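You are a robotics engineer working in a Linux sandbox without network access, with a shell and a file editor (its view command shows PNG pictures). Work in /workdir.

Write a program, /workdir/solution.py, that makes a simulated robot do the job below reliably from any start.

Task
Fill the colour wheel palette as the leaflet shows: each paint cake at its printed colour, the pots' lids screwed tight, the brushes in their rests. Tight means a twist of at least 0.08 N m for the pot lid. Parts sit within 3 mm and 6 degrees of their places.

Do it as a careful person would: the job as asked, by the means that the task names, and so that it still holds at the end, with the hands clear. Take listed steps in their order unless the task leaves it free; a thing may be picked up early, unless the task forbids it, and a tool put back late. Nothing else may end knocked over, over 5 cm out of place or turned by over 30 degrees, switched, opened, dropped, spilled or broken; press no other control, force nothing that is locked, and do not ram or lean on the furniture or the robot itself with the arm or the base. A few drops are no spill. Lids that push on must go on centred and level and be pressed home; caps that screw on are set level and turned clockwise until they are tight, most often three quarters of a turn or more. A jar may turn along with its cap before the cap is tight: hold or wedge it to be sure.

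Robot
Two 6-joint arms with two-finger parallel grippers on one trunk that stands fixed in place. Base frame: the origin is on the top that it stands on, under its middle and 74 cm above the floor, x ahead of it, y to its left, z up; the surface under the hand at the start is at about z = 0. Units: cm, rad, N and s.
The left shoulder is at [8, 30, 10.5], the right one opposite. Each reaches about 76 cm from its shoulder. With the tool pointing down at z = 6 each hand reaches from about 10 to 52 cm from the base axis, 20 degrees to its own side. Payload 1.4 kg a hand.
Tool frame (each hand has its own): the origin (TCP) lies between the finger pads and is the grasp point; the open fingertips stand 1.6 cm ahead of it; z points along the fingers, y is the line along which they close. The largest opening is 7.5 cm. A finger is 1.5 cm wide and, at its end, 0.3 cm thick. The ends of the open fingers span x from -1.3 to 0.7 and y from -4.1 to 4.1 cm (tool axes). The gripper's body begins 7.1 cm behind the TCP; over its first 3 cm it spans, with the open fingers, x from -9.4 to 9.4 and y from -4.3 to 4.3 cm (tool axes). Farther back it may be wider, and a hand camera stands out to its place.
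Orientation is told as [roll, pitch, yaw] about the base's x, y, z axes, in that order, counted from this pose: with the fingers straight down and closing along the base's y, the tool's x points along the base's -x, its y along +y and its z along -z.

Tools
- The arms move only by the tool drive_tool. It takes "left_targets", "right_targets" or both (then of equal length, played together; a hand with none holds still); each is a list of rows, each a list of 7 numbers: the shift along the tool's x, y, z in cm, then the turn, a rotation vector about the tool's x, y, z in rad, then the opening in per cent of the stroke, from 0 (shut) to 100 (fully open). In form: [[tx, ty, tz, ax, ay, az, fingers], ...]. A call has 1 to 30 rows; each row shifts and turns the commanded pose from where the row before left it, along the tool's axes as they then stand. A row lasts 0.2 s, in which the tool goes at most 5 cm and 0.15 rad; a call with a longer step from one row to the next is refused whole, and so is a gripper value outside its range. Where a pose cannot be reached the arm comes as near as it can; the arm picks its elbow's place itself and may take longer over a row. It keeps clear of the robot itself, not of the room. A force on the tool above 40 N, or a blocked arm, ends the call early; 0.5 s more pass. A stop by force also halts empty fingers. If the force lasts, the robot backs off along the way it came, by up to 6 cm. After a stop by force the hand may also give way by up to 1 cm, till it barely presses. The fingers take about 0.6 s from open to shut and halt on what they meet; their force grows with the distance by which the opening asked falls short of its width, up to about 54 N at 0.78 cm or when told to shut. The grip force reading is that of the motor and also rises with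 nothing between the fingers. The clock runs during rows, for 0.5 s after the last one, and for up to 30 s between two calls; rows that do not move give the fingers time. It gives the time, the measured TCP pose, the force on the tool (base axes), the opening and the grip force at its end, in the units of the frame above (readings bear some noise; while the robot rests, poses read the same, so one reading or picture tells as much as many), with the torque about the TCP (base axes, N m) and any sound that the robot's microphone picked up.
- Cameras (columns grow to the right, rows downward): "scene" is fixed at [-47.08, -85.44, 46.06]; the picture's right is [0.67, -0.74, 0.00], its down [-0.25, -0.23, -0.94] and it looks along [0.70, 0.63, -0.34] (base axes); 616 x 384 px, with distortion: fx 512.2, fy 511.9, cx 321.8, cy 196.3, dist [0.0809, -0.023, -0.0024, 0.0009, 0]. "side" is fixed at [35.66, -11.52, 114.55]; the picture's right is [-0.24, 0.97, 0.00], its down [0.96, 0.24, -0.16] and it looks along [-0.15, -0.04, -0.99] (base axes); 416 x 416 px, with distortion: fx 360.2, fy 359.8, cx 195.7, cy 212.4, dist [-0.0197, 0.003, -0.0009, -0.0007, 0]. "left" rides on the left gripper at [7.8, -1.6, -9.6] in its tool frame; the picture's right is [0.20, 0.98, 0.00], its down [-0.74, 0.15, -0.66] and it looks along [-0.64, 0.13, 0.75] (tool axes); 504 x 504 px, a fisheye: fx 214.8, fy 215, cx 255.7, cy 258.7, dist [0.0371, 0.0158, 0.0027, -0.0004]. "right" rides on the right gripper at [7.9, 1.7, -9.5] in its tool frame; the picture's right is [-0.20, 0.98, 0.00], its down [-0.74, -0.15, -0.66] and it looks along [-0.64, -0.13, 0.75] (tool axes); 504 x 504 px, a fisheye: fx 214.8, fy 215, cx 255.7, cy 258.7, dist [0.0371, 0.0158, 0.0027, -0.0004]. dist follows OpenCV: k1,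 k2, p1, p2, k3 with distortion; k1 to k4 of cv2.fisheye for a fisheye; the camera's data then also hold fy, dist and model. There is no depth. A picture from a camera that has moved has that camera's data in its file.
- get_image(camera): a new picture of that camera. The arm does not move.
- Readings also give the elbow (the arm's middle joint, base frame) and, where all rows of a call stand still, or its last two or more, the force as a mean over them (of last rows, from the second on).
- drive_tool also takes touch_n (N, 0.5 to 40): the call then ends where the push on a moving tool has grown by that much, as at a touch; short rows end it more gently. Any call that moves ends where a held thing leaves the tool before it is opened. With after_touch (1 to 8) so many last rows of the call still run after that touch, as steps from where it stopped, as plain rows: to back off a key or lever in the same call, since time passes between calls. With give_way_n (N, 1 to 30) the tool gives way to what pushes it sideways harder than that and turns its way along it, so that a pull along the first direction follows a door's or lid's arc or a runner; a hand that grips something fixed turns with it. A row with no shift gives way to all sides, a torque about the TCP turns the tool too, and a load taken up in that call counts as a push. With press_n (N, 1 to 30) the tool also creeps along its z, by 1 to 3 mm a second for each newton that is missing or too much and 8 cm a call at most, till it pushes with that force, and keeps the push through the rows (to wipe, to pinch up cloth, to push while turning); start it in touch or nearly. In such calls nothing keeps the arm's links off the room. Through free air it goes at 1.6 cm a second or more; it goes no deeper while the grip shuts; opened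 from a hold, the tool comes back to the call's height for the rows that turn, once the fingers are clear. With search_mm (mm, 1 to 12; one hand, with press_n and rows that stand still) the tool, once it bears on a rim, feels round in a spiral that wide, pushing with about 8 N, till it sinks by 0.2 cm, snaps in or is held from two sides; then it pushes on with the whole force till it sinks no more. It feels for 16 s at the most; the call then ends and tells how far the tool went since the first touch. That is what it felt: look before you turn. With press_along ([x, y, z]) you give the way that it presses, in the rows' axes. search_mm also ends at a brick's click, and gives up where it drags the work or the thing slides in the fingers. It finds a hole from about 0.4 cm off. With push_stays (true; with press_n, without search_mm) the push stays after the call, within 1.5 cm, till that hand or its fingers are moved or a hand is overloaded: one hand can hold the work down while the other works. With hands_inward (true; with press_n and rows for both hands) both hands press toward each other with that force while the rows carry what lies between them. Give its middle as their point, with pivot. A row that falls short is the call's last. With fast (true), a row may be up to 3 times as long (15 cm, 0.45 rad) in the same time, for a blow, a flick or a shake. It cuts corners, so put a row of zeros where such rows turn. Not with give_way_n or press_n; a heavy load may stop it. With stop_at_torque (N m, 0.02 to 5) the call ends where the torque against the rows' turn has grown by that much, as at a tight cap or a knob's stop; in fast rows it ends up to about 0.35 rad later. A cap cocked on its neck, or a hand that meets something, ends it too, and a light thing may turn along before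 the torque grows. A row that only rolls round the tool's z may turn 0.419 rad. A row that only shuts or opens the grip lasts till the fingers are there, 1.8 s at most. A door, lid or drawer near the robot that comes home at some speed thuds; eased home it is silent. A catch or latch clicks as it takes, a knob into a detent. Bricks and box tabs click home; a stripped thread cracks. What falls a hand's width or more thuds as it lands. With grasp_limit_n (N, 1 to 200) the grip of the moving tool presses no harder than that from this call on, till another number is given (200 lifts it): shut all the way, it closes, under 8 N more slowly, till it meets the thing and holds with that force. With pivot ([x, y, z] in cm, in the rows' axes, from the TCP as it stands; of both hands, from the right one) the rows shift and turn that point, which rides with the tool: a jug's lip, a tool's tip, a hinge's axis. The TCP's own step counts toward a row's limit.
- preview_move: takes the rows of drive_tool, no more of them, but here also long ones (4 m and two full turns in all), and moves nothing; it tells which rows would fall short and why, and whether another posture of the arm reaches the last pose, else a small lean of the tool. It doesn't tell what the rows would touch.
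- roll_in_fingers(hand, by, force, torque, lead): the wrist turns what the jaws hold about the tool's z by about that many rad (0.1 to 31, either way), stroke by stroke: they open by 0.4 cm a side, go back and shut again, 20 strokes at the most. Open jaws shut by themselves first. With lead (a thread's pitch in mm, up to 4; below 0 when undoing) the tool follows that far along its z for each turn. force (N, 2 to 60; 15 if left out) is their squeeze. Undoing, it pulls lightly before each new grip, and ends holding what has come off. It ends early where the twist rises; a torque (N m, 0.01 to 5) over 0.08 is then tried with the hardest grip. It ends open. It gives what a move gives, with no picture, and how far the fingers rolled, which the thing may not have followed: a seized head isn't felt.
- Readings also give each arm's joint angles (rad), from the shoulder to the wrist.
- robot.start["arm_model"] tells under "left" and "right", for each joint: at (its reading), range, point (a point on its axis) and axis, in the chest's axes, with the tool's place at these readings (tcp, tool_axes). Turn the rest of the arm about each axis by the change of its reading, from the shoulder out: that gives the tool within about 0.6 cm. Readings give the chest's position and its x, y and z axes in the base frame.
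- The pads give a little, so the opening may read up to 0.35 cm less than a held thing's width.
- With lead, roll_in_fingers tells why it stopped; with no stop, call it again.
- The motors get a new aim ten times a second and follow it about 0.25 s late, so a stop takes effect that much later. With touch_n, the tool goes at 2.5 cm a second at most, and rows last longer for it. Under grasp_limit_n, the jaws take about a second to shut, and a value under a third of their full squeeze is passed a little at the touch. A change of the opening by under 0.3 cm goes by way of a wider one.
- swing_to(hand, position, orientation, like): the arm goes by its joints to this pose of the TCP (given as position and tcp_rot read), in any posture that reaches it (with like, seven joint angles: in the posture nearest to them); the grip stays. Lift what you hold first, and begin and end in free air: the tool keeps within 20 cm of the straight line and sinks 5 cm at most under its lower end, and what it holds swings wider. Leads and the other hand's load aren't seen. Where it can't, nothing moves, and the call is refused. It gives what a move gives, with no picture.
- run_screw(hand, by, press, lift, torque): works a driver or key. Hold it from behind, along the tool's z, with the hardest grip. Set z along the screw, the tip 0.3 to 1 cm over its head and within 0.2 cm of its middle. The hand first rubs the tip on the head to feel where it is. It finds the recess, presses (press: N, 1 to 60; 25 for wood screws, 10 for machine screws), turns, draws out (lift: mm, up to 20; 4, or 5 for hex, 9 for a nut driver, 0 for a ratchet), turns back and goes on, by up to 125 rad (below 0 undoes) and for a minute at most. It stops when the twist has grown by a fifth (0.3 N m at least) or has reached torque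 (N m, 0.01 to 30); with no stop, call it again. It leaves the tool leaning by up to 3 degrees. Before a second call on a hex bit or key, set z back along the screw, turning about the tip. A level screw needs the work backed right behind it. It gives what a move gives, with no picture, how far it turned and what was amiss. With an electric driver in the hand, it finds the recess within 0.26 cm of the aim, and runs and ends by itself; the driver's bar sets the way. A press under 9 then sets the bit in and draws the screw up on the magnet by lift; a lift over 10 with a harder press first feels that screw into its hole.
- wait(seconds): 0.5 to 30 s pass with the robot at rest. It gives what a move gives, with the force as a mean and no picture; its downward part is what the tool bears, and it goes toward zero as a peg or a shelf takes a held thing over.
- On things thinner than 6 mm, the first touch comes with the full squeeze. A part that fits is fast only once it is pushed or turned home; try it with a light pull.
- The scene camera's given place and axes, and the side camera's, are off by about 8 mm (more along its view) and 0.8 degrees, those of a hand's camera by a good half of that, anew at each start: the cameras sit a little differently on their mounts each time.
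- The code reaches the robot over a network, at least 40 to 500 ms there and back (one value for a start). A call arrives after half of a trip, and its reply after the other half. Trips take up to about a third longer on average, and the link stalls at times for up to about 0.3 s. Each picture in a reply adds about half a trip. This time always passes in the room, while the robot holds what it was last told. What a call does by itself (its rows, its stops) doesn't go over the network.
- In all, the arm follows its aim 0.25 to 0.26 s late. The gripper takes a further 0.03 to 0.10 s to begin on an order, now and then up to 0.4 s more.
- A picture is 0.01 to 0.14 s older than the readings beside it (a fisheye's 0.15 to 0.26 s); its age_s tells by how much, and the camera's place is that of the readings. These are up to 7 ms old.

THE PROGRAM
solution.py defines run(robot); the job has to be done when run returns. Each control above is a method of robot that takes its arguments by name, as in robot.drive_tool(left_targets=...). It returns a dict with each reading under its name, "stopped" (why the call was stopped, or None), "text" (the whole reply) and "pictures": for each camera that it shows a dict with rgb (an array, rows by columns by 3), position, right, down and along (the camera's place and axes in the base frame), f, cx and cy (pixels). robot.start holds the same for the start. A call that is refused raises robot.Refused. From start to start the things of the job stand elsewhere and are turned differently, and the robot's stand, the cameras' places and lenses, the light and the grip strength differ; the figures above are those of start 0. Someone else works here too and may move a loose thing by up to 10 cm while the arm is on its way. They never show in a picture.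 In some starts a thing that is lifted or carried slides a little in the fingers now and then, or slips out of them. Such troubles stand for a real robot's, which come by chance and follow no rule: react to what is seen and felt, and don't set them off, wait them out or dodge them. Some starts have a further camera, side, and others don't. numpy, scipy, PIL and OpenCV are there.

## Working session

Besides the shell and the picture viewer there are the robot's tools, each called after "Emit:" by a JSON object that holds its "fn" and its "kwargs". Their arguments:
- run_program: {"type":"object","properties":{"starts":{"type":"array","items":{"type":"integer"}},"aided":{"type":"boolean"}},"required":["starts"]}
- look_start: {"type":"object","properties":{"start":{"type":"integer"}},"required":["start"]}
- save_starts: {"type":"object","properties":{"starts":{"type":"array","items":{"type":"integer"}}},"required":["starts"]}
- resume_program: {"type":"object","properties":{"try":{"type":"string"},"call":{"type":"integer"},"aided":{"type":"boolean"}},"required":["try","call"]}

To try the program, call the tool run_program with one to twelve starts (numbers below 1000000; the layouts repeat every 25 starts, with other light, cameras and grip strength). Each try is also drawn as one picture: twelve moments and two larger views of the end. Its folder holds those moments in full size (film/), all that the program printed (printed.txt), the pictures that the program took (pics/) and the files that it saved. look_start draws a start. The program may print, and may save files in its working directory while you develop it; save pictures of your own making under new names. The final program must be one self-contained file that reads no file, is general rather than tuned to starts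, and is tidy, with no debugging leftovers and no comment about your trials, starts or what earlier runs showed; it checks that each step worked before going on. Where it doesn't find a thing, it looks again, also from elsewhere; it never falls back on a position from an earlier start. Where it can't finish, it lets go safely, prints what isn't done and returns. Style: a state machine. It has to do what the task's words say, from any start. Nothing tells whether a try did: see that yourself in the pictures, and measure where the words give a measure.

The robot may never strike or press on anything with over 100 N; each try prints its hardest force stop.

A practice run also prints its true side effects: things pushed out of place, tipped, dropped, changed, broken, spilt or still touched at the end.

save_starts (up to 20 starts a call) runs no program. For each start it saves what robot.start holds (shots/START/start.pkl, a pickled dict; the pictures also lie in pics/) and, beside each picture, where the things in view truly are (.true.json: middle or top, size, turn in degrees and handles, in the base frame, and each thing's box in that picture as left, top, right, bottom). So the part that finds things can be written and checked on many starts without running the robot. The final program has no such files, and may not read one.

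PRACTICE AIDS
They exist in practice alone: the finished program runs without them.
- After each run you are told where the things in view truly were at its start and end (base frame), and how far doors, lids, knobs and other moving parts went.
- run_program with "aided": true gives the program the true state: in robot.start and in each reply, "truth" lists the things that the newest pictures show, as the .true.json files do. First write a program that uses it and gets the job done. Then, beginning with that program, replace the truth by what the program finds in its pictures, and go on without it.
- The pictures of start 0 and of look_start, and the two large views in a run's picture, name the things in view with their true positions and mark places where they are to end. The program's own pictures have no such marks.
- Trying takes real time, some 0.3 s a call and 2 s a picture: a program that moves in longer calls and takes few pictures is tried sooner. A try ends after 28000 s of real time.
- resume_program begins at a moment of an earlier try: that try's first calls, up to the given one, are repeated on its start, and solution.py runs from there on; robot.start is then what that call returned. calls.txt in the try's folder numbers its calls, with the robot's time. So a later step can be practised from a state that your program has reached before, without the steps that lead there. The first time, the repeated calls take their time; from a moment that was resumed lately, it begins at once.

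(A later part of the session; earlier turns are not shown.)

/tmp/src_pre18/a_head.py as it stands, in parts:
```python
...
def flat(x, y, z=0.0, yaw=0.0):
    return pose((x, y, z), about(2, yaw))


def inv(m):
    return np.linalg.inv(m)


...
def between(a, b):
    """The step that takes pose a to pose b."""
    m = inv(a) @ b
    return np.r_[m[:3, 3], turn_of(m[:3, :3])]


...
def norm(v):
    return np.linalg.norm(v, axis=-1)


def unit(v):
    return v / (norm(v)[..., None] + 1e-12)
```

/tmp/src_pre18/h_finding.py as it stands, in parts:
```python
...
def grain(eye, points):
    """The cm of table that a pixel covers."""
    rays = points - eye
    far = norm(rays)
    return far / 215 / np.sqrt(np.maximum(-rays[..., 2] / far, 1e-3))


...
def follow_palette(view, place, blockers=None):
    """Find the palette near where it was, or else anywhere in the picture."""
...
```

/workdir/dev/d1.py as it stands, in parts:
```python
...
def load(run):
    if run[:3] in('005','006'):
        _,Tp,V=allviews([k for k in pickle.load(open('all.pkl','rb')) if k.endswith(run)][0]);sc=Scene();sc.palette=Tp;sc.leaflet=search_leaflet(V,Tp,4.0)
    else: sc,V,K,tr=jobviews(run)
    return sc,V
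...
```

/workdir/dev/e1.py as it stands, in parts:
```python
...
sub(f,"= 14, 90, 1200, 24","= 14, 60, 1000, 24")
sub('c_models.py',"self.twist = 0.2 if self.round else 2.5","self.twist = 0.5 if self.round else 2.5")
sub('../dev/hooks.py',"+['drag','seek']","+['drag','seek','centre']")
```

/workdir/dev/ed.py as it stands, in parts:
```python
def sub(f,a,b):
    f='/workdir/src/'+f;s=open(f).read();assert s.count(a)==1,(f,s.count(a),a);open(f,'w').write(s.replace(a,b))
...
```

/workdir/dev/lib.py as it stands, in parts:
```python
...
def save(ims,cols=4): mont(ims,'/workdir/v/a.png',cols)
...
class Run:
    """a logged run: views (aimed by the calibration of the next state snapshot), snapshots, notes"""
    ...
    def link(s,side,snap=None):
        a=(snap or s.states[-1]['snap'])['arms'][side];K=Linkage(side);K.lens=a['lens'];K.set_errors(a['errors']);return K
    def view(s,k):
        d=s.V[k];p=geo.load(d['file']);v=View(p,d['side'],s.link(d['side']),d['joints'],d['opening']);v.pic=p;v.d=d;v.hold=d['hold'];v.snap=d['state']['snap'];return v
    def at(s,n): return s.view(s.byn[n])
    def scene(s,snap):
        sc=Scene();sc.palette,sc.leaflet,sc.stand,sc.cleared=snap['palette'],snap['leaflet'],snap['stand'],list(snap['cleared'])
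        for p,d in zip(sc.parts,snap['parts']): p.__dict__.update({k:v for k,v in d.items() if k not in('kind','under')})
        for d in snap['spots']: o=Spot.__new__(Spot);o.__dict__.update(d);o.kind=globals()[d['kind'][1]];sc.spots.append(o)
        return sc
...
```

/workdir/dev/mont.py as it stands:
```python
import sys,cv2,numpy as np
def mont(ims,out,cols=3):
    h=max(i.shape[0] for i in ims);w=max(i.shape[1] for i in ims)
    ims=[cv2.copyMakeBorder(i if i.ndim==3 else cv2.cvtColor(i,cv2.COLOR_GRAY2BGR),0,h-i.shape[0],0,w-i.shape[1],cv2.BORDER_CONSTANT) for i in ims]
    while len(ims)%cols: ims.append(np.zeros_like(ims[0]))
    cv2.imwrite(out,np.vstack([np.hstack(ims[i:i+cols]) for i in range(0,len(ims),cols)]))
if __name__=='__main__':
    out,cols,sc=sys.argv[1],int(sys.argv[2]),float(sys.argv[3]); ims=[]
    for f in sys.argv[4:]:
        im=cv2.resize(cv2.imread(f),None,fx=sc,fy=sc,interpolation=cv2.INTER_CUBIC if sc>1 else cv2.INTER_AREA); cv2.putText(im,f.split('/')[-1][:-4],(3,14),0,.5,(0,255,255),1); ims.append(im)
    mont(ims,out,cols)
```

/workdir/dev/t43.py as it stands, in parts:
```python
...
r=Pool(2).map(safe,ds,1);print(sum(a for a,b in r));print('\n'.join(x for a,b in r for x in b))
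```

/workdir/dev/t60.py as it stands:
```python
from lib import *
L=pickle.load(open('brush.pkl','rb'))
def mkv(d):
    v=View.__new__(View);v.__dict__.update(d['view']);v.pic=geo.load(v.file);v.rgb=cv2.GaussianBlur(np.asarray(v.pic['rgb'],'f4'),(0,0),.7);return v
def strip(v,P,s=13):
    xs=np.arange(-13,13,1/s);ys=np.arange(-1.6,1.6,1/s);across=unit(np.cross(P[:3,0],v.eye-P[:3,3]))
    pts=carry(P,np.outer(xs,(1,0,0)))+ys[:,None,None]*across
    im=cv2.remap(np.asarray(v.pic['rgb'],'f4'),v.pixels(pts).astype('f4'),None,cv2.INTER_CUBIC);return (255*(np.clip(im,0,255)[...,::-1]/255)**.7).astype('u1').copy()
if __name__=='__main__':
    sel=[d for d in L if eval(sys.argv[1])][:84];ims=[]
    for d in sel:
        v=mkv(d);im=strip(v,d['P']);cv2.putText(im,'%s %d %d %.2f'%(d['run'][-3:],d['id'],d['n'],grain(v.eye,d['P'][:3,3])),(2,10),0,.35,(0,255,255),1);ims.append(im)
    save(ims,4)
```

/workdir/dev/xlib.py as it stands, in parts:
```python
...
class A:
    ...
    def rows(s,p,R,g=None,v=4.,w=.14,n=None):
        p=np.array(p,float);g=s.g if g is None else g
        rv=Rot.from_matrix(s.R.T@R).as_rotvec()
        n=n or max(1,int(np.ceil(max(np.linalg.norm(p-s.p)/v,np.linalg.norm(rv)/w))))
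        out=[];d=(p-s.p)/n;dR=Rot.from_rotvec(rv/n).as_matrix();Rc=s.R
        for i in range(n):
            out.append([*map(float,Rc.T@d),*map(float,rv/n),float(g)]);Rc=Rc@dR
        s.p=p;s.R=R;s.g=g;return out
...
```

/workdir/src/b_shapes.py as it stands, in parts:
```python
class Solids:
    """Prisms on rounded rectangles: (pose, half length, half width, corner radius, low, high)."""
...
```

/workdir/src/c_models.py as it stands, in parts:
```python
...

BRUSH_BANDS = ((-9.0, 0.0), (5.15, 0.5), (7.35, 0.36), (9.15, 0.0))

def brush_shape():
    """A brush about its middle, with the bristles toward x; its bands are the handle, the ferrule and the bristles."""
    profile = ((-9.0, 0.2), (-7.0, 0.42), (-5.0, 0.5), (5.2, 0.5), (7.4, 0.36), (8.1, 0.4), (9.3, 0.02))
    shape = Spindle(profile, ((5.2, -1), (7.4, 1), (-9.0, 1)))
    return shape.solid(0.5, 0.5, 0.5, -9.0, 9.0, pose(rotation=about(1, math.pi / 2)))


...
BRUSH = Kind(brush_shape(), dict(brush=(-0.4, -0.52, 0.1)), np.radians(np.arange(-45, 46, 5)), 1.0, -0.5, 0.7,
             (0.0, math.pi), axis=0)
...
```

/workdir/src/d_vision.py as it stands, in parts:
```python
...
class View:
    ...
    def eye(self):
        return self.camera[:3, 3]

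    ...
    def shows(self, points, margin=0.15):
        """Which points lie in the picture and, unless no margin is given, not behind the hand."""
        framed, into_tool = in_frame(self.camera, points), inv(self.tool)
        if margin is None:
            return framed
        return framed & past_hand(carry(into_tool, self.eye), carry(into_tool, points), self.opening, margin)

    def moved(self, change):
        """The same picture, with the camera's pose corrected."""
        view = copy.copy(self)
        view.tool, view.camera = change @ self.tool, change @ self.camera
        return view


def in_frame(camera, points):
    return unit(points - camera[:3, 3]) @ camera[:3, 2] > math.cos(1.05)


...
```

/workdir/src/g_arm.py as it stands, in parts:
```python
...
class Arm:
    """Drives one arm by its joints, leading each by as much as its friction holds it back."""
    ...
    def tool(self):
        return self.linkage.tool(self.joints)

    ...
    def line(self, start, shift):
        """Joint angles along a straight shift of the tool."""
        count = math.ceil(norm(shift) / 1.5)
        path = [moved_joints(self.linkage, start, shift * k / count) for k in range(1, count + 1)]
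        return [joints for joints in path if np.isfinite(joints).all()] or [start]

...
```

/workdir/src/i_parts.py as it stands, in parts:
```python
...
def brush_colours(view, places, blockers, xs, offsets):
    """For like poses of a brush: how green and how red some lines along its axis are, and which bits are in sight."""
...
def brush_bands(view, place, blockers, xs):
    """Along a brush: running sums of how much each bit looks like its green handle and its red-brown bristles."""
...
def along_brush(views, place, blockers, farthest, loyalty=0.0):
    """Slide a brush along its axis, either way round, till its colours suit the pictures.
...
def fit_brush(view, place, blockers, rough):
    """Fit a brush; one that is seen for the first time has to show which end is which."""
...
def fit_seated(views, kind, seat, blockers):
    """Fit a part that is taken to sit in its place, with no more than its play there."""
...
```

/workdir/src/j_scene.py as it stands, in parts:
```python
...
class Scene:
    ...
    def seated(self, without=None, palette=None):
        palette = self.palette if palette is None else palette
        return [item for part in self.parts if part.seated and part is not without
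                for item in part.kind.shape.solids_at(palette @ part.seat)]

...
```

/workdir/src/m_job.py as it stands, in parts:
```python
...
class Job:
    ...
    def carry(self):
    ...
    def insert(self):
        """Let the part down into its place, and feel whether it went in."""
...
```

```bash
cd /workdir/dev; cat > t73.py <<'E'
from lib import *
from t60 import strip
def one(d):
    R=Run(d.split('/')[-1]);out=[];DATA=[]
    # first inspect only
    n0=next(s['n'] for s in R.states if s['name']=='inspect');n1=next((s['n'] for s in R.states if s['n']>n0),1e9)
    for j in (14,15):
        for k,dv in enumerate(R.V):
            sn=dv['state']['snap']
            if not sn['parts'][j]['seated'] or dv['n']>n1 or dv['state']['name'] not in('inspect','check'): continue
            if dv['state']['name']=='check' and sn['part'] not in(14,15): continue
            v=R.view(k);sc=R.scene(v.snap);seat=sc.palette@sc.parts[j].seat
            if not v.shows(seat[:3,3]) or grain(v.eye,seat[:3,3])>.16: continue
            f=follow_palette(v,sc.palette,Solids(sc.seated()))
            if f is None: continue
            v=v.moved(inv(f.place));P=sc.parts[j].seat
            bl=Solids(sc.seated(sc.parts[j],np.eye(4)))
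            p,s,l=along_brush(v,P,bl,4.5,1.3);ft=fit_seated([v],BRUSH,P,bl)
            im=strip(v,P,20)[:,60:-60].copy()
            for x in(-9,-4,4,5.2,7.4,9): u=int(round((x+10)*20));cv2.line(im,(u,0),(u,14),(0,0,255),1);cv2.line(im,(u,50),(u,64),(0,0,255),1)
            e=carry(inv(P),v.eye)
            cv2.putText(im,'%s %d %d %s %.2f %.2f'%(d[-3:],j,v.d['n'],dv['state']['name'][0],between(P,p)[0],between(P,ft.place)[0]),(100,10),0,.4,(0,255,255),1)
            cv2.putText(im,'%d %d %d'%tuple(e),(150,60),0,.4,(0,255,255),1)
            out.append(im)
            v.file=v.d['file'];n=v.d['n'];del v.snap,v.d,v.pic,v.rgb;DATA.append(dict(run=d[-12:],n=n,state=dv['state']['name'],P=P,view=dict(v.__dict__),id=j,bl=bl.items))
    return out,DATA
from multiprocessing import Pool
ds=sorted(glob.glob('/workdir/runs/020*'))
res=Pool(2).map(one,ds,1);pickle.dump(sum([r[1] for r in res],[]),open('brush4.pkl','wb'));pickle.dump([r[0] for r in res],open('/tmp/ims.pkl','wb'))
save(sum([r[0] for r,d in zip(res,ds) if d[-3:] in('178','195','193','182','188')],[]),4)
E
time python t73.py
```

```text
real	0m10.280s
user	0m16.496s
sys	0m0.915s
```

View /workdir/v/a.png

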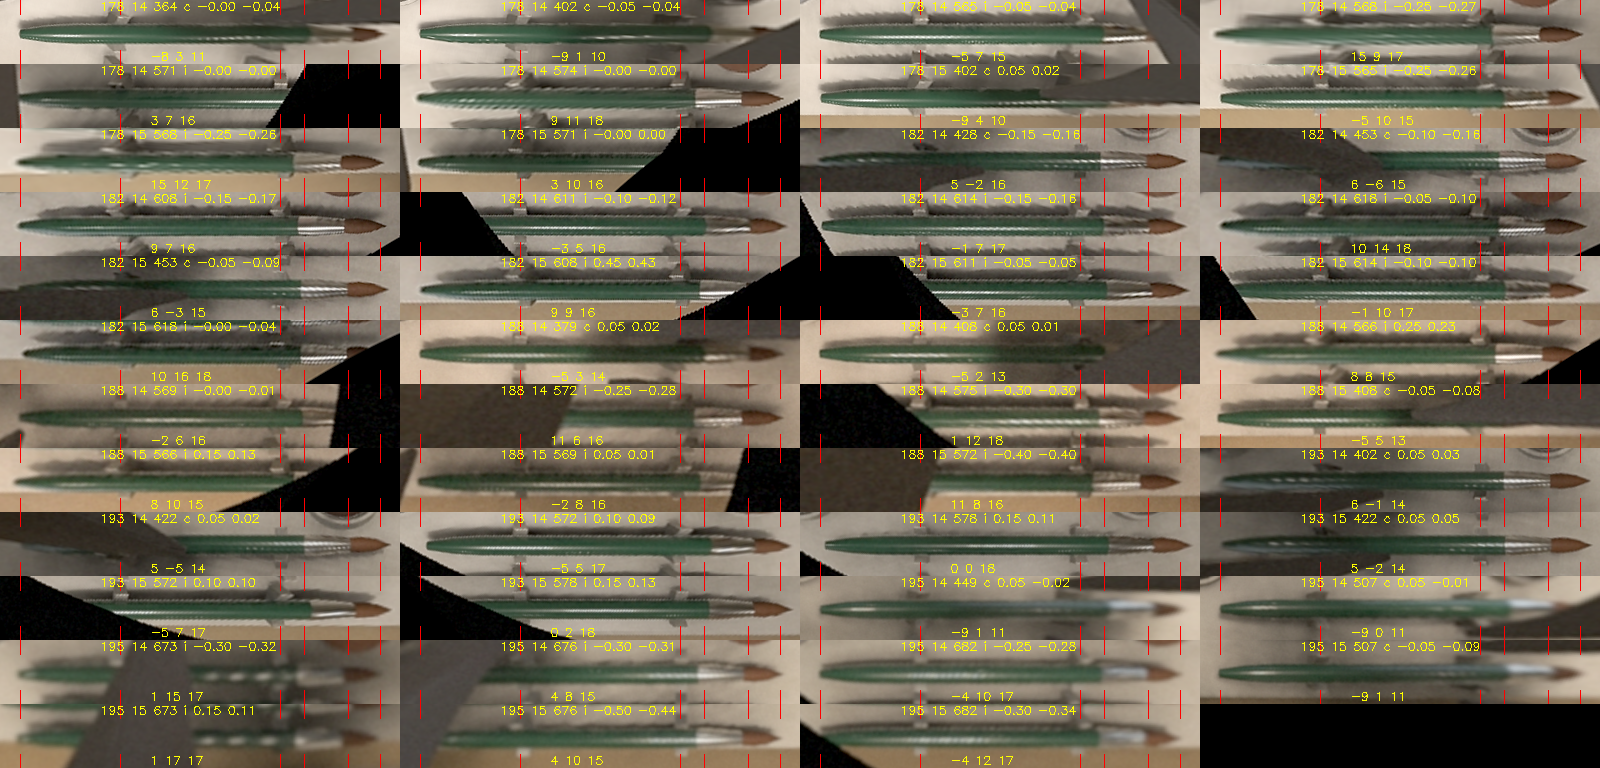

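```bash
cd /workdir/dev; cat > t74.py <<'E'
from lib import *
from t60 import strip,mkv
D=pickle.load(open('brush4.pkl','rb'));out=[]
for d in D:
    if (d['run'][-3:],d['n']) in [('178',364),('178',565),('178',568),('178',574),('195',449),('195',507),('195',682),('195',676),('193',578),('182',614)]:
        v=mkv(d);s=40;im=strip(v,d['P'],s)[14:-14,3*s:-3*s].copy()
        for x in(-9,-4,4,5.2,7.4,9): u=int(round((x+10)*s));cv2.line(im,(u,0),(u,25),(0,0,255),1);cv2.line(im,(u,75),(u,100),(0,0,255),1)
        cv2.putText(im,'%s %d %d  eye %d %d %d'%(d['run'][-3:],d['id'],d['n'],*carry(inv(d['P']),v.eye)),(260,12),0,.45,(0,255,255),1);out.append(im)
save(out,2)
E
python t74.py
```

```text
(no output)
```

View /workdir/v/a.png

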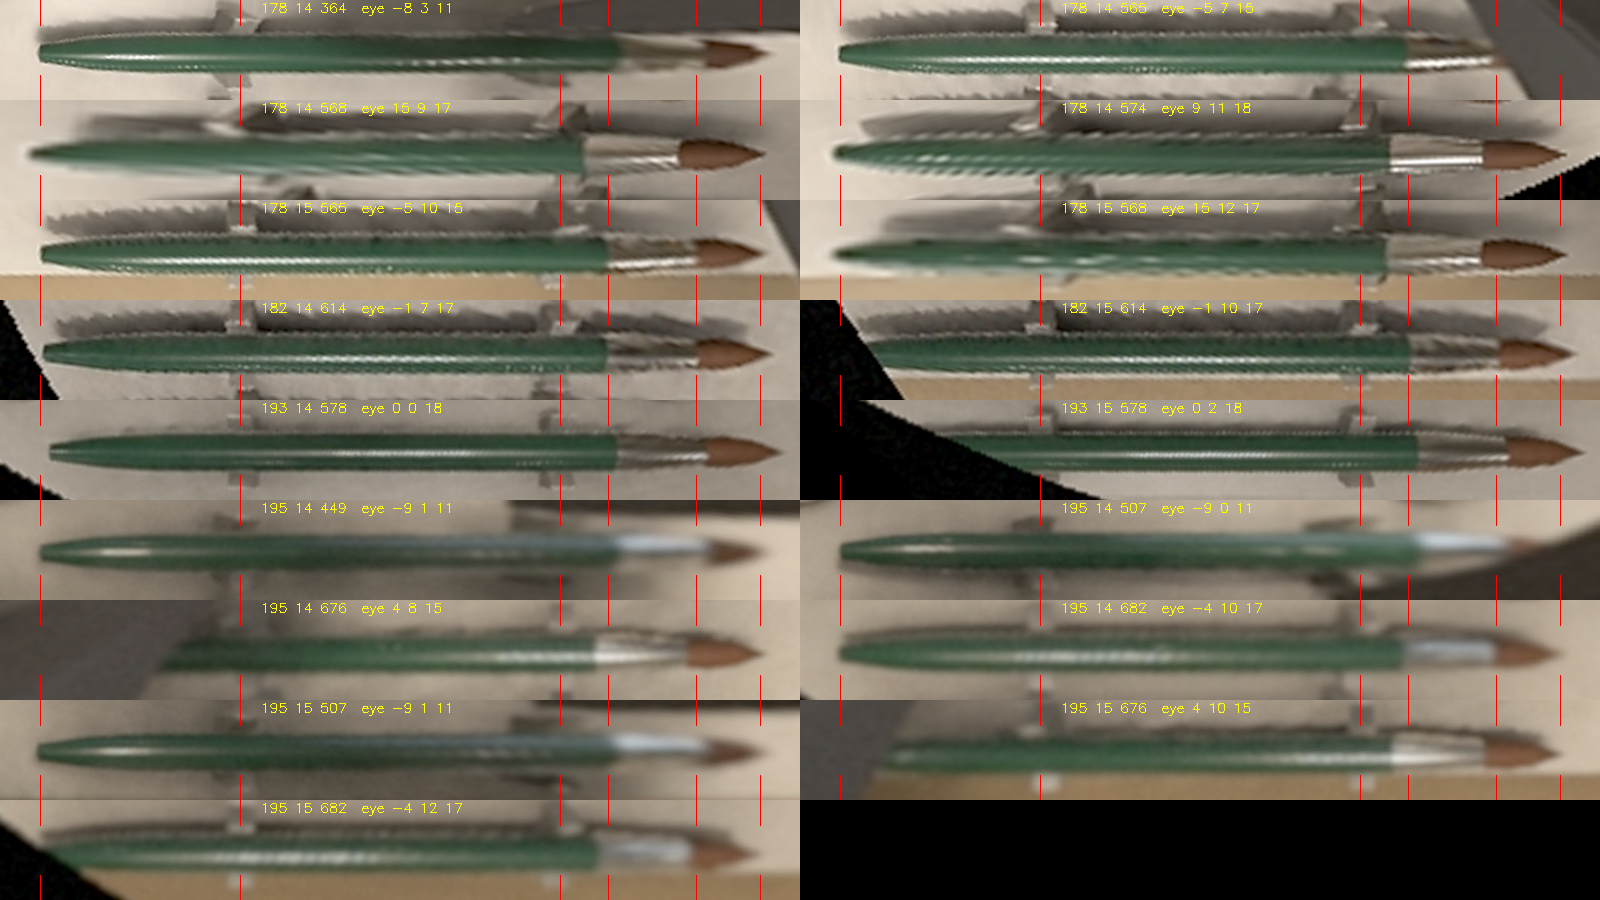

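```bash
cd /workdir/dev; cat > t75.py <<'E'
from lib import *
from t60 import strip
def one(d):
    R=Run(d.split('/')[-1]);c=[]
    s0=next(s for s in R.states if s['name']=='reach' and s['snap']['part']==14)
    sc=R.scene(s0['snap'])
    for sp in sc.spots:
        if sp.kind is not BRUSH: continue
        for k,dv in enumerate(R.V):
            if dv['n']>s0['n']+4: break
            K=R.link(dv['side']);cam=K.tool(dv['joints'])@K.mount;P=sp.place
            if in_frame(cam,carry(P,np.outer([-9,0,9],(1,0,0)))).all():
                c.append((abs(unit(cam[:3,3]-P[:3,3])@P[:3,0])*.4+6*grain(cam[:3,3],P[:3,3]),k,P))
    out=[]
    for _,k,P in sorted(c,key=lambda c:c[0]):
        v=R.view(k)
        if v.shows(carry(P,np.outer([-9,-8,-4,4,5,6,7,8,9],(1,0,0)))).mean()<.85: continue
        f=fit_brush(v,P,None,False)
        if f.share<.5: continue
        P=f.place;s=40;im=strip(v,P,s)[4:-4,3*s:-3*s].copy()
        for x in(-9,-4,4,5.2,7.4,9): u=int(round((x+10)*s));cv2.line(im,(u,0),(u,15),(0,0,255),1);cv2.line(im,(u,105),(u,120),(0,0,255),1)
        cv2.putText(im,'%s %d  eye %d %d %d'%(d[-3:],v.d['n'],*carry(inv(P),v.eye)),(260,12),0,.45,(0,255,255),1);out.append(im)
        if len(out)==1: break
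    return out
from multiprocessing import Pool
save(sum(Pool(2).map(one,sorted(glob.glob('/workdir/runs/020*')),1),[]),2)
E
python t75.py
```

```text
(no output)
```

View /workdir/v/a.png

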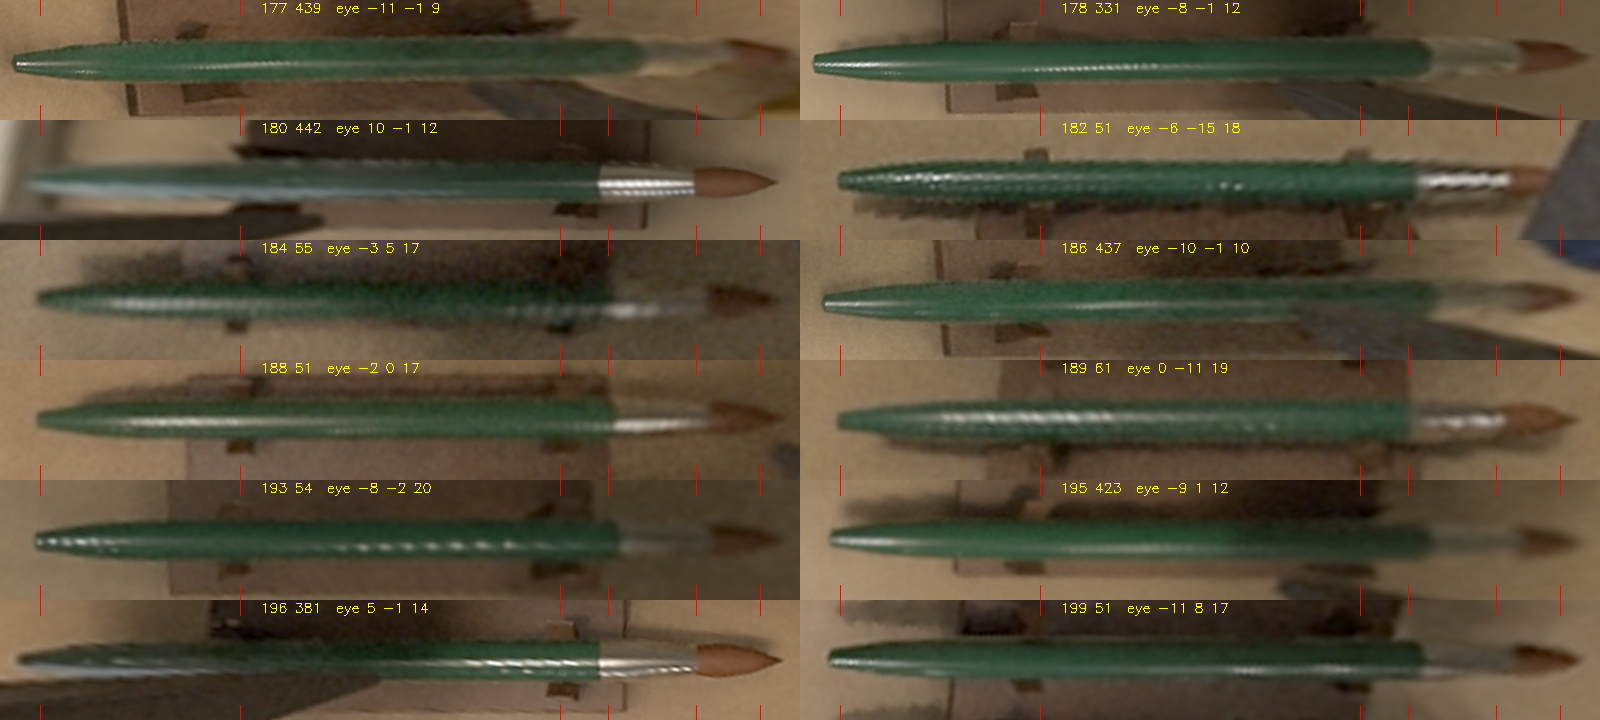

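```bash
cd /workdir/dev; cat > t76.py <<'E'
from lib import *
from t60 import strip,mkv
D=pickle.load(open('brush4.pkl','rb'))
xs=np.arange(-18,18.01,.1);rows=[]
for d in D:
    v=mkv(d);P=d['P'];bl=Solids(d['bl'])
    ft=fit_seated([v],BRUSH,P,bl);P=P@flat(0,between(P,ft.place)[1],0,between(P,ft.place)[5])
    g,r=brush_bands(v,P,bl,xs);eye=carry(inv(P),v.eye);_,_,sh=brush_colours(v,P[None],bl,xs,(0,.15,-.15,.9,-.9))
    e=[]
    for (x,rad),c,sg in zip(BRUSH_BANDS,(g,g,r,r),(-1,1,-1,1)):
        s=np.arange(-.9,.91,.025);u=s+x+rad*(s+x-eye[0])/norm(eye[1:])-.05
        ok=np.interp(u,xs,sh*1.).min()>.9
        y=sg*np.interp(u,xs,c);k=y.argmax();e.append(s[k] if ok and y[k]-max(y[0],y[-1])>.25 else np.nan)
    rows.append((d['run'][-3:],d['id'],d['n'],d['state'][0],eye,np.array(e)))
    print(d['run'][-3:],d['id'],d['n'],d['state'][0],eye.round(),np.array(e).round(2))
pickle.dump(rows,open('/tmp/rows.pkl','wb'))
E
python t76.py
```

```text
177 14 462 c [-10.   1.  10.] [-0.15   nan   nan   nan]
177 14 493 c [-11.  -2.  10.] [-0.15   nan   nan   nan]
177 14 741 i [-2. 12. 17.] [-0.25   nan -0.45 -0.4 ]
177 14 744 i [12. 12. 21.] [  nan -0.55 -0.42   nan]
177 14 747 i [-6.  5. 17.] [  nan -0.32 -0.45 -0.3 ]
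177 15 493 c [-11.   1.  10.] [-0.15   nan   nan   nan]
177 15 741 i [-2. 15. 17.] [-0.25   nan   nan   nan]
177 15 744 i [12. 14. 21.] [  nan -0.57 -0.42   nan]
177 15 747 i [-6.  8. 17.] [  nan -0.4  -0.35 -0.4 ]
178 14 364 c [-9.  3. 11.] [0.05  nan  nan  nan]
178 14 402 c [-9.  2. 11.] [0.05  nan  nan  nan]
178 14 565 i [-6.  8. 16.] [ 0.05 -0.2    nan   nan]
178 14 568 i [15. 10. 18.] [ 0.25 -0.35 -0.35 -0.2 ]
178 14 571 i [ 3.  8. 16.] [nan nan nan nan]
178 14 574 i [ 9. 11. 19.] [nan nan nan nan]
178 15 402 c [-9.  4. 11.] [0.05  nan  nan  nan]
178 15 565 i [-6. 10. 16.] [  nan -0.2  -0.25   nan]
178 15 568 i [15. 12. 18.] [ 0.25 -0.35 -0.17 -0.3 ]
178 15 571 i [ 3. 11. 16.] [nan nan nan nan]
180 14 463 c [10. -1. 13.] [  nan -0.02  0.05  0.1 ]
180 14 466 c [-6. -3. 17.] [ 0.25  0.08 -0.07  0.1 ]
180 14 494 c [ 7. -6. 15.] [  nan -0.17 -0.02  0.1 ]
180 14 651 i [-9. 11. 15.] [  nan  0.03 -0.1   0.1 ]
180 14 654 i [11.  5. 16.] [0.45  nan  nan  nan]
180 14 657 i [-7. 10. 18.] [  nan  0.03 -0.02  0.  ]
180 15 494 c [ 6. -3. 15.] [  nan -0.15 -0.02  0.1 ]
180 15 657 i [-7. 13. 18.] [  nan  0.03  0.08 -0.1 ]
182 14 428 c [ 5. -3. 16.] [  nan -0.2  -0.15  0.  ]
182 14 453 c [ 7. -6. 15.] [  nan -0.25 -0.12  0.  ]
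182 14 608 i [ 9.  7. 17.] [ 0.05 -0.17   nan   nan]
182 14 611 i [-3.  5. 17.] [  nan -0.05 -0.12  0.  ]
182 14 614 i [-2.  8. 18.] [  nan -0.07 -0.25  0.  ]
182 14 618 i [10. 14. 18.] [  nan -0.17   nan   nan]
182 15 453 c [ 7. -4. 15.] [  nan -0.15 -0.1   0.1 ]
182 15 608 i [ 9. 10. 17.] [0.35  nan  nan  nan]
182 15 611 i [-3.  8. 17.] [  nan -0.02  0.    0.  ]
182 15 614 i [-2. 10. 18.] [  nan -0.05 -0.05 -0.1 ]
182 15 618 i [11. 17. 18.] [nan nan nan nan]
184 14 483 c [-5.  5. 14.] [0.05  nan  nan  nan]
184 14 511 c [-5.  3. 13.] [0.05  nan  nan  nan]
184 14 687 i [-1. 12. 16.] [  nan -0.22 -0.32 -0.3 ]
184 14 690 i [12. 11. 17.] [  nan -0.42 -0.22 -0.2 ]
184 14 693 i [-4. 13. 18.] [0.25  nan  nan  nan]
184 15 511 c [-5.  5. 13.] [-0.15   nan   nan   nan]
184 15 687 i [-1. 14. 16.] [  nan -0.42 -0.42   nan]
184 15 690 i [12. 13. 17.] [  nan -0.52 -0.32   nan]
184 15 693 i [-4. 16. 18.] [0.15  nan  nan  nan]
186 14 466 c [-11.   1.  10.] [0.15  nan  nan  nan]
186 14 469 c [ 4. -3. 17.] [-0.05   nan -0.27 -0.1 ]
186 14 507 c [-11.  -2.  10.] [0.15  nan  nan  nan]
186 14 728 i [-4. 14. 18.] [ 0.15 -0.2    nan   nan]
186 14 731 i [ 2.  5. 19.] [nan nan nan nan]
186 15 507 c [-11.   1.  10.] [0.05  nan  nan  nan]
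186 15 728 i [-4. 16. 18.] [0.05  nan  nan  nan]
188 14 379 c [-6.  3. 14.] [0.05  nan  nan  nan]
188 14 408 c [-5.  3. 14.] [-0.05   nan   nan   nan]
188 14 566 i [ 8.  8. 16.] [0.25  nan  nan  nan]
188 14 569 i [-3.  6. 17.] [nan nan nan nan]
188 14 572 i [11.  6. 16.] [  nan -0.32 -0.22 -0.2 ]
188 14 575 i [ 2. 12. 19.] [  nan -0.27 -0.37 -0.3 ]
188 15 408 c [-5.  5. 14.] [-0.05   nan   nan   nan]
188 15 566 i [ 8. 11. 16.] [0.15  nan  nan  nan]
188 15 569 i [-3.  9. 17.] [nan nan nan nan]
188 15 572 i [11.  9. 16.] [  nan -0.42 -0.22 -0.4 ]
189 14 440 c [ 5. -3. 16.] [  nan -0.2  -0.05  0.  ]
189 14 468 c [ 7. -6. 15.] [  nan -0.35 -0.02  0.  ]
189 14 631 i [-2.  6. 19.] [ 0.25  0.03 -0.05  0.  ]
189 14 634 i [-3. -1. 17.] [  nan  0.05 -0.02  0.1 ]
189 15 468 c [ 7. -4. 15.] [  nan -0.25  0.08  0.1 ]
189 15 631 i [-2.  8. 19.] [0.35 0.13 0.13 0.  ]
189 15 634 i [-3.  1. 17.] [ nan 0.15 0.08 0.2 ]
193 14 402 c [ 6. -2. 14.] [  nan -0.07  0.08  0.2 ]
193 14 422 c [ 5. -5. 15.] [ nan 0.   0.05 0.1 ]
193 14 572 i [-6.  5. 17.] [ nan 0.1  0.03 0.2 ]
193 14 578 i [-1. -0. 18.] [ nan 0.13 0.05 0.2 ]
193 15 422 c [ 5. -3. 15.] [ nan 0.   0.05 0.2 ]
193 15 572 i [-6.  8. 17.] [ nan  nan 0.05 0.1 ]
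193 15 578 i [-1.  2. 18.] [ nan 0.13 0.05 0.2 ]
195 14 449 c [-9.  2. 12.] [0.05  nan  nan  nan]
195 14 507 c [-9. -1. 12.] [0.05  nan  nan  nan]
195 14 673 i [ 2. 15. 17.] [ nan  nan -0.2 -0.4]
195 14 676 i [ 4.  8. 16.] [  nan   nan -0.25 -0.3 ]
195 14 682 i [-5. 10. 18.] [  nan -0.32 -0.2    nan]
195 15 507 c [-9.  2. 12.] [-0.05   nan   nan   nan]
195 15 673 i [ 2. 18. 17.] [0.15  nan  nan  nan]
195 15 676 i [ 4. 11. 16.] [  nan   nan -0.25   nan]
195 15 682 i [-5. 13. 18.] [ nan -0.3 -0.2 -0.6]
196 14 410 c [ 6. -2. 15.] [  nan -0.07 -0.02  0.1 ]
196 14 434 c [ 7. -3. 14.] [  nan -0.15 -0.02  0.1 ]
196 14 588 i [11.  5. 16.] [ 0.25 -0.12   nan   nan]
196 14 591 i [-1.  8. 16.] [0.25  nan  nan  nan]
196 15 434 c [ 7. -1. 14.] [  nan -0.05 -0.02  0.2 ]
196 15 588 i [11.  8. 16.] [0.15  nan  nan  nan]
196 15 591 i [-1. 11. 16.] [0.25  nan  nan  nan]
199 14 447 c [ 6. -2. 15.] [  nan -0.17  0.05  0.2 ]
199 14 475 c [ 6. -6. 15.] [  nan -0.07 -0.02  0.1 ]
199 14 640 i [ 5.  6. 18.] [ 0.25 -0.1  -0.02   nan]
199 14 643 i [ 4.  7. 16.] [ 0.45 -0.02   nan   nan]
199 14 649 i [-7.  8. 20.] [0.35 0.15 0.08  nan]
199 15 475 c [ 6. -4. 15.] [  nan -0.07 -0.02  0.1 ]
199 15 640 i [ 5.  8. 18.] [0.25  nan  nan  nan]
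199 15 643 i [ 4.  9. 16.] [  nan -0.05   nan   nan]
199 15 649 i [-7. 11. 20.] [ nan 0.13 0.1   nan]
```

```bash
cd /workdir/dev; python - <<'E'
from ed import *
sub('c_models.py',"BRUSH_BANDS = ((-9.0, 0.0), (5.15, 0.5), (7.35, 0.36), (9.15, 0.0))","BRUSH_BANDS = ((-8.95, -0.15), (4.93, 0.65), (7.15, 0.36), (9.0, 0.0))")
sub('c_models.py',"(5.2, 0.5), (7.4, 0.36), (8.1, 0.4), (9.3, 0.02))","(5.0, 0.5), (7.2, 0.36), (7.9, 0.4), (9.25, 0.02))")
sub('c_models.py',"((5.2, -1), (7.4, 1), (-9.0, 1))","((5.0, -1), (7.2, 1), (-9.0, 1))")
E
cat > t77.py <<'E'
from lib import *
from t60 import strip,mkv
D=pickle.load(open('brush4.pkl','rb'))
for key,g in itertools.groupby(D,lambda d:(d['run'][-3:],d['id'])):
    g=list(g);V=[mkv(d) for d in g];P=g[0]['P'];bl=Solids(g[-1]['bl'])
    one=[between(P,fit_seated([v],BRUSH,P,bl).place)[0] for v in V]
    I=[v for v,d in zip(V,g) if d['state']=='inspect'];f=fit_seated(I,BRUSH,P,bl)
    print(key,' '.join('%s%5.2f'%(d['state'][0],o) for d,o in zip(g,one)),' | all inspect %.2f share %.2f merit %.2f'%(between(P,f.place)[0],f.share,f.merit))
E
python t77.py
```

```text
('177', 14) c-0.21 c-0.19 i-0.29 i-0.28 i-0.25  | all inspect -0.26 share 0.92 merit 0.68
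('177', 15) c-0.19 i-0.25 i-0.32 i-0.25  | all inspect -0.28 share 0.96 merit 0.66
('178', 14) c-0.04 c-0.05 i-0.04 i-0.08 i-0.00 i-0.03  | all inspect -0.09 share 0.93 merit 0.73
('178', 15) c 0.01 i-0.05 i-0.03 i 0.00  | all inspect -0.04 share 0.87 merit 0.66
('180', 14) c 0.19 c 0.22 c 0.14 i 0.11 i 0.14 i 0.19  | all inspect 0.15 share 0.86 merit 0.65
('180', 15) c 0.16 i 0.18  | all inspect 0.18 share 0.94 merit 0.68
('182', 14) c 0.04 c 0.04 i 0.02 i 0.05 i 0.04 i 0.10  | all inspect 0.03 share 0.96 merit 0.70
('182', 15) c 0.11 i 0.24 i 0.11 i 0.11 i 0.10  | all inspect 0.11 share 0.96 merit 0.69
('184', 14) c-0.02 c-0.02 i-0.11 i-0.07 i 0.12  | all inspect -0.05 share 0.88 merit 0.62
('184', 15) c-0.17 i-0.25 i-0.19 i 0.11  | all inspect -0.21 share 0.82 merit 0.64
('186', 14) c 0.02 c-0.07 c 0.04 i-0.03 i 0.72  | all inspect 0.02 share 0.88 merit 0.75
('186', 15) c-0.01 i-0.07  | all inspect -0.07 share 0.96 merit 0.74
('188', 14) c-0.03 c-0.03 i 0.09 i-0.01 i-0.08 i-0.12  | all inspect -0.09 share 0.89 merit 0.67
('188', 15) c-0.13 i-0.01 i-0.06 i-0.17  | all inspect -0.14 share 0.78 merit 0.63
('189', 14) c 0.11 c 0.12 i 0.16 i 0.18  | all inspect 0.14 share 0.89 merit 0.65
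('189', 15) c 0.22 i 0.27 i 0.29  | all inspect 0.26 share 0.83 merit 0.64
('193', 14) c 0.23 c 0.23 i 0.25 i 0.28  | all inspect 0.27 share 0.96 merit 0.70
('193', 15) c 0.25 i 0.25 i 0.30  | all inspect 0.27 share 0.85 merit 0.60
('195', 14) c-0.03 c-0.02 i-0.12 i-0.11 i-0.07  | all inspect -0.12 share 0.77 merit 0.57
('195', 15) c-0.10 i-0.24 i-0.24 i-0.17  | all inspect -0.21 share 0.84 merit 0.60
('196', 14) c 0.14 c 0.16 i 0.14 i 0.18  | all inspect 0.16 share 0.95 merit 0.74
('196', 15) c 0.17 i 0.06 i 0.21  | all inspect 0.17 share 0.93 merit 0.74
('199', 14) c 0.20 c 0.14 i 0.16 i 0.22 i 0.27  | all inspect 0.21 share 0.94 merit 0.71
('199', 15) c 0.12 i 0.17 i 0.18 i 0.24  | all inspect 0.18 share 0.96 merit 0.75
```

```bash
cd /workdir; awk '/sponge/{p=1} /plan pot/{p=0} p' runs/020_start177/trace.txt | grep -vE "settle|load|align" | awk '/centre/{c=1} /release/{c=0} !/palette/||c' | cut -c1-170 | head -90; echo; grep -B8 -A6 "!!" runs/020_start196/trace.txt | cut -c1-170; python - <<'E'
import pickle
import sys;sys.path.insert(0,'dev')
from lib import *
R=Run('020_start195')
for n,(nm,kw,r) in R.calls.items():
    if r.get('stopped'): print(n,nm,r['stopped'],[s['name'] for s in R.states if s['n']<n][-1],r['right_wrist_force'],r['right_ft_torque'],r['right_position'])
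E
```

```text
365 564 recover sponge right
366 567 choose_part sponge right
366 567 search None right
369 573 choose_part None right
369 573    drag sponge right 8.7 [-9.146 -6.111  0.   ] [ 0.922 -0.094 -0.375] [ 80.094 -37.541   1.075]
369 573 reach sponge right
372 579 drag sponge right
377 591 choose_part sponge right
377 591    plan sponge right final True cost 8.9 pitch 50 [ 70.783 -43.585   1.075] 
377 591 reach sponge right
380 595    !! Setback('it is no longer where it was seen') 
380 595 recover sponge right
381 597 choose_part sponge right
381 597 search None right
384 603 choose_part None right
384 603    drag sponge right 6.5 [-10.96 -10.96   0.  ] [ 0.886 -0.098 -0.454] [ 78.911 -38.045   1.075]
384 603 reach sponge right
387 608 drag sponge right
395 626 choose_part sponge right
395 626    plan sponge right final True cost 8.1 pitch 50 [ 67.756 -49.206   1.075] 
395 626 reach sponge right
398 630    !! Setback('it is no longer where it was seen') 
398 630 recover sponge right
399 632 choose_part sponge right
399 632 search None right
402 637 choose_part None right
402 637 search None right
405 641 choose_part None right
405 641    drag sponge right 6.5 [-8.839 -8.839  0.   ] [ 0.883 -0.119 -0.454] [ 77.26  -39.598   1.075]
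405 641 reach sponge right
408 647 drag sponge right
412 658 choose_part sponge right
412 658    plan sponge right final True cost 8.3 pitch 45 [ 68.258 -48.408   1.075] 
412 658 reach sponge right
415 662    !! Setback('it is no longer where it was seen') 
415 662 recover sponge right
416 664 choose_part sponge right
416 664 search None right
419 669 choose_part None right
419 669 search None right
422 674 choose_part None right
422 674    drag sponge right 5.7 [-6.005 -2.487  0.   ] [ 0.878 -0.149 -0.454] [ 75.116 -41.74    1.075]
422 674 reach sponge right
425 680 drag sponge right
429 689 choose_part sponge right
429 689    plan sponge right final True cost 9.7 pitch 50 [ 68.992 -44.258   1.075] 
429 689 reach sponge right
432 693    !! Setback('it is no longer where it was seen') 
432 693 recover sponge right
433 695 choose_part sponge right
433 695 search None right
436 701 choose_part None right
436 701    plan brush right final True cost 4.0 pitch 20 [ 66.541 -30.781   1.5  ] 
436 701 reach brush right
439 705 grasp brush right
446 715    opening 0.87 [-0.349  0.    -0.157  0.    -0.     0.   ]
446 715 carry brush right
450 724 rethink brush right
450 724 carry brush right
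457 730 insert brush right
458 732 centre brush right
459 732    palette [-0.087  0.006 -0.05  -0.003  0.003  0.001] [-0.04  -0.243  0.009 -0.035  0.023  0.   ]
459 732 release brush right
461 735 check brush right
462 735    verdict brush 0.83 0.63 1 None
462 735 choose_part brush right
462 735    plan brush right final True cost 4.6 pitch 20 [ 68.96  -28.437   1.5  ] 
462 735 reach brush right
465 739 grasp brush right
472 749    opening 0.87 [-0.227  0.    -0.146  0.    -0.     0.   ]
472 749 carry brush right
485 766 insert brush right
486 768 centre brush right
487 768    palette [ 0.012  0.018 -0.017 -0.004  0.005 -0.001] [-0.139 -0.18   0.002 -0.034  0.027 -0.   ]
490 771    palette [-0.038  0.022 -0.015 -0.005  0.004  0.003] [-0.016  0.031  0.193 -0.015  0.001 -0.012]
490 771 release brush right
492 773 check brush right
493 773    verdict brush 0.80 0.58 1 None
493 773 choose_part brush right
671 1050    drag sponge right 9.8 [ -6.945 -10.393   0.   ] [ 0.814 -0.155 -0.559] [ 73.67  -42.892   1.075]
671 1050 reach sponge right
674 1056 drag sponge right
678 1067 choose_part sponge right
678 1067    plan sponge right final True cost 7.1 pitch 45 [ 66.103 -53.168   1.075] 
678 1067 reach sponge right
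681 1071    !! Setback('it is no longer where it was seen') 
681 1071 recover sponge right
682 1073 choose_part sponge right
682 1073    plan sponge right final True cost 8.4 pitch 50 [ 70.635 -41.927   1.075] 
682 1073 reach sponge right

167 265 release green right
169 268 check green right
170 268    palette [ 0.049 -0.011  0.242 -0.003  0.002  0.004] 
170 268    verdict green 0.71 0.59 1 None
170 268 choose_part green right
170 268    plan teal right final False cost 6.0 pitch -20 [  8.314 -42.076   0.9  ] 
170 268 reach teal right
173 275 grasp teal right
175 277    !! Setback('the right arm fell short: out of reach') 
175 277 recover teal right
176 279 choose_part teal right
176 279    plan teal right final False cost 7.6 pitch -30 [  8.389 -41.645   0.9  ] 
176 279 reach teal right
180 283 grasp teal right
183 287    settle [ 0.198 -0.065  0.071] -> [ 0.043  0.013 -0.051 -0.    -0.014  0.009] 1
820 drive_tool stopped in row 1 (right hand): the force on the tool passed its limit at 40 N (the readings are from after the stop); the commanded pose is now the measured one grasp [-1.3, 1.0, 1.9] [-0.06, 0.14, -0.01] [41.0, -17.59, 4.66]
```

```bash
cd /workdir; awk '$1>=681 && $1<=745' runs/020_start177/trace.txt | grep -vE "settle|load|align|palette" | cut -c1-150 | head -40;  awk '$1>=810 && $1<=826' runs/020_start195/trace.txt | cut -c1-150; cd dev; cat > t78.py <<'E'
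from lib import *
R=Run('020_start177');ims=[]
for n in (372,380,387,398,408,415,425,432,674,681,685):
    if n not in R.byn: print(n,'no');continue
    v=R.at(n);sn=v.snap;p=np.array(sn['spot']['place'][:3,3])
    ims.append(cv2.resize(v.pic['rgb'][:400,52:452,::-1].astype('u1'),None,fx=1,fy=1).copy());cv2.putText(ims[-1],str(n),(5,18),0,.6,(0,255,255),2)
save(ims,4)
for s in R.states:
    if s['name']=='drag':
        side=s['snap']['arm'];K=R.link(side);n1=next(t['n'] for t in R.states if t['n']>s['n'])
        print('drag',s['snap']['move']['source'][:3,3],s['snap']['move']['shift'])
        for nt in R.notes:
            if s['n']<nt['n']<=n1: print('   ',nt['n'],(K.tool(nt['q'])@Arm.TIPS)[:3,3],R.calls[nt['n']][2][side+'_wrist_force'])
E
python t78.py
```

```text
681 1071    !! Setback('it is no longer where it was seen') 
681 1071 recover sponge right
682 1073 choose_part sponge right
682 1073    plan sponge right final True cost 8.4 pitch 50 [ 70.635 -41.927   1.075] 
682 1073 reach sponge right
685 1076    !! Setback('it is no longer where it was seen') 
685 1076 recover sponge right
686 1078 choose_part sponge right
686 1078 search None right
689 1084 choose_part None right
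689 1084 search None right
692 1088 choose_part None right
692 1088 search None right
695 1093 choose_part None right
695 1093 search None right
698 1098 choose_part None right
698 1098 search None right
701 1102 choose_part None right
701 1102 search None right
704 1111 choose_part None right
704 1111 search None right
708 1123 choose_part None right
708 1123 search None right
712 1137 choose_part None right
712 1137 search None right
717 1147 choose_part None left
717 1147 search None left
720 1151 choose_part None left
720 1151 search None left
725 1162 choose_part None right
725 1162 search None right
728 1166 choose_part None right
728 1166 seek sponge right
737 1192    suspect 0.82>0.87 tilt 89 [ 72.019 -45.833   2.867]
737 1192    found sponge [ 72.019 -45.833   2.867] tilt 89  []
737 1192 choose_part sponge right
737 1192    !! Setback('no hand can take it to its place') 
737 1192 recover sponge right
738 1209 choose_part sponge right
738 1209 inspect None right
810 1301    palette [ 0.122 -0.166 -0.1   -0.003 -0.006  0.001] 
810 1301    verdict brush 0.00 0.00 2 ('0.00', array([-0.256, -0.133,  0.   ,  0.   ,  0.   , -0.004]))
810 1301    !! Setback('it does not sit in its place') 
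810 1301 recover brush right
811 1303 choose_part brush right
811 1303    plan brush right final True cost 4.5 pitch 10 [ 39.921 -19.487   2.27 ] tilt 25>4
811 1303 reach brush right
814 1308 grasp brush right
819 1315    settle [ 0.098  0.153 -0.704] -> [-0.013  0.102 -0.604 -0.022  0.008 -0.06 ] 3
822 1318    opening 0.88 [ 0.024  0.    -0.622  0.    -0.     0.   ]
822 1318 carry brush right
825 1323 align brush right
826 1323    load True [ 0.051 -0.095  0.414  0.     0.032 -0.011]
826 1323    palette [-0.134  0.143 -0.052 -0.004 -0.008 -0.005] [ 0.145 -0.309  1.649  0.017  0.049 -0.011]
drag [ 79.929 -37.474   0.623] [-9.146 -6.111  0.   ]
    373 [ 79.548 -37.892   4.736] [8.4, -1.4, 0.0]
    374 [ 79.49  -37.714   4.334] [5.8, -1.9, -0.3]
    375 [ 79.78  -37.822   3.191] [0.2, 0.4, 3.1]
    376 [ 70.263 -43.872   1.877] [5.6, -2.0, -2.3]
    377 [ 70.44  -43.8     5.271] [-0.1, 0.3, -2.4]
drag [ 78.716 -38.246   0.646] [-10.96 -10.96   0.  ]
    388 [ 78.463 -38.479   5.067] [-0.2, 0.0, 2.2]
    389 [ 78.61  -38.562   5.14 ] [0.3, 0.7, 1.9]
    390 [ 78.513 -38.535   4.693] [2.3, -0.4, 1.2]
    391 [ 78.402 -38.512   4.391] [0.4, -1.0, 0.6]
    392 [ 78.823 -38.591   3.127] [0.2, 0.9, 3.2]
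    394 [ 67.294 -49.411   1.522] [6.4, -2.5, -1.6]
    395 [ 67.323 -49.309   4.846] [0.1, 0.0, -2.9]
drag [ 77.096 -39.569   0.578] [-8.839 -8.839  0.   ]
    409 [ 76.705 -39.876   3.941] [7.8, -1.4, -1.7]
    410 [ 77.235 -39.964   3.172] [0.6, 0.1, 3.3]
    411 [ 67.622 -48.541   1.108] [6.7, -2.4, -0.5]
    412 [ 67.632 -48.487   4.472] [-0.3, 0.8, -2.6]
drag [ 74.997 -41.77    0.683] [-6.005 -2.487  0.   ]
    426 [ 74.5   -41.999   3.574] [0.3, -0.8, 1.3]
    427 [ 75.09  -42.085   3.185] [-0.4, -1.0, 3.6]
    428 [ 68.37  -44.393   0.845] [6.3, -1.9, -1.7]
    429 [ 68.713 -44.375   3.947] [-0.6, 0.1, -2.2]
drag [ 73.048 -42.775   0.566] [ -6.945 -10.393   0.   ]
    675 [ 72.685 -43.391   3.546] [9.6, -1.0, -0.6]
    676 [ 73.408 -43.734   3.042] [-0.4, 0.1, 3.2]
    677 [ 65.52  -54.004   1.096] [6.7, -3.4, -0.7]
    678 [ 65.523 -54.014   4.469] [0.5, 0.2, -2.3]
```

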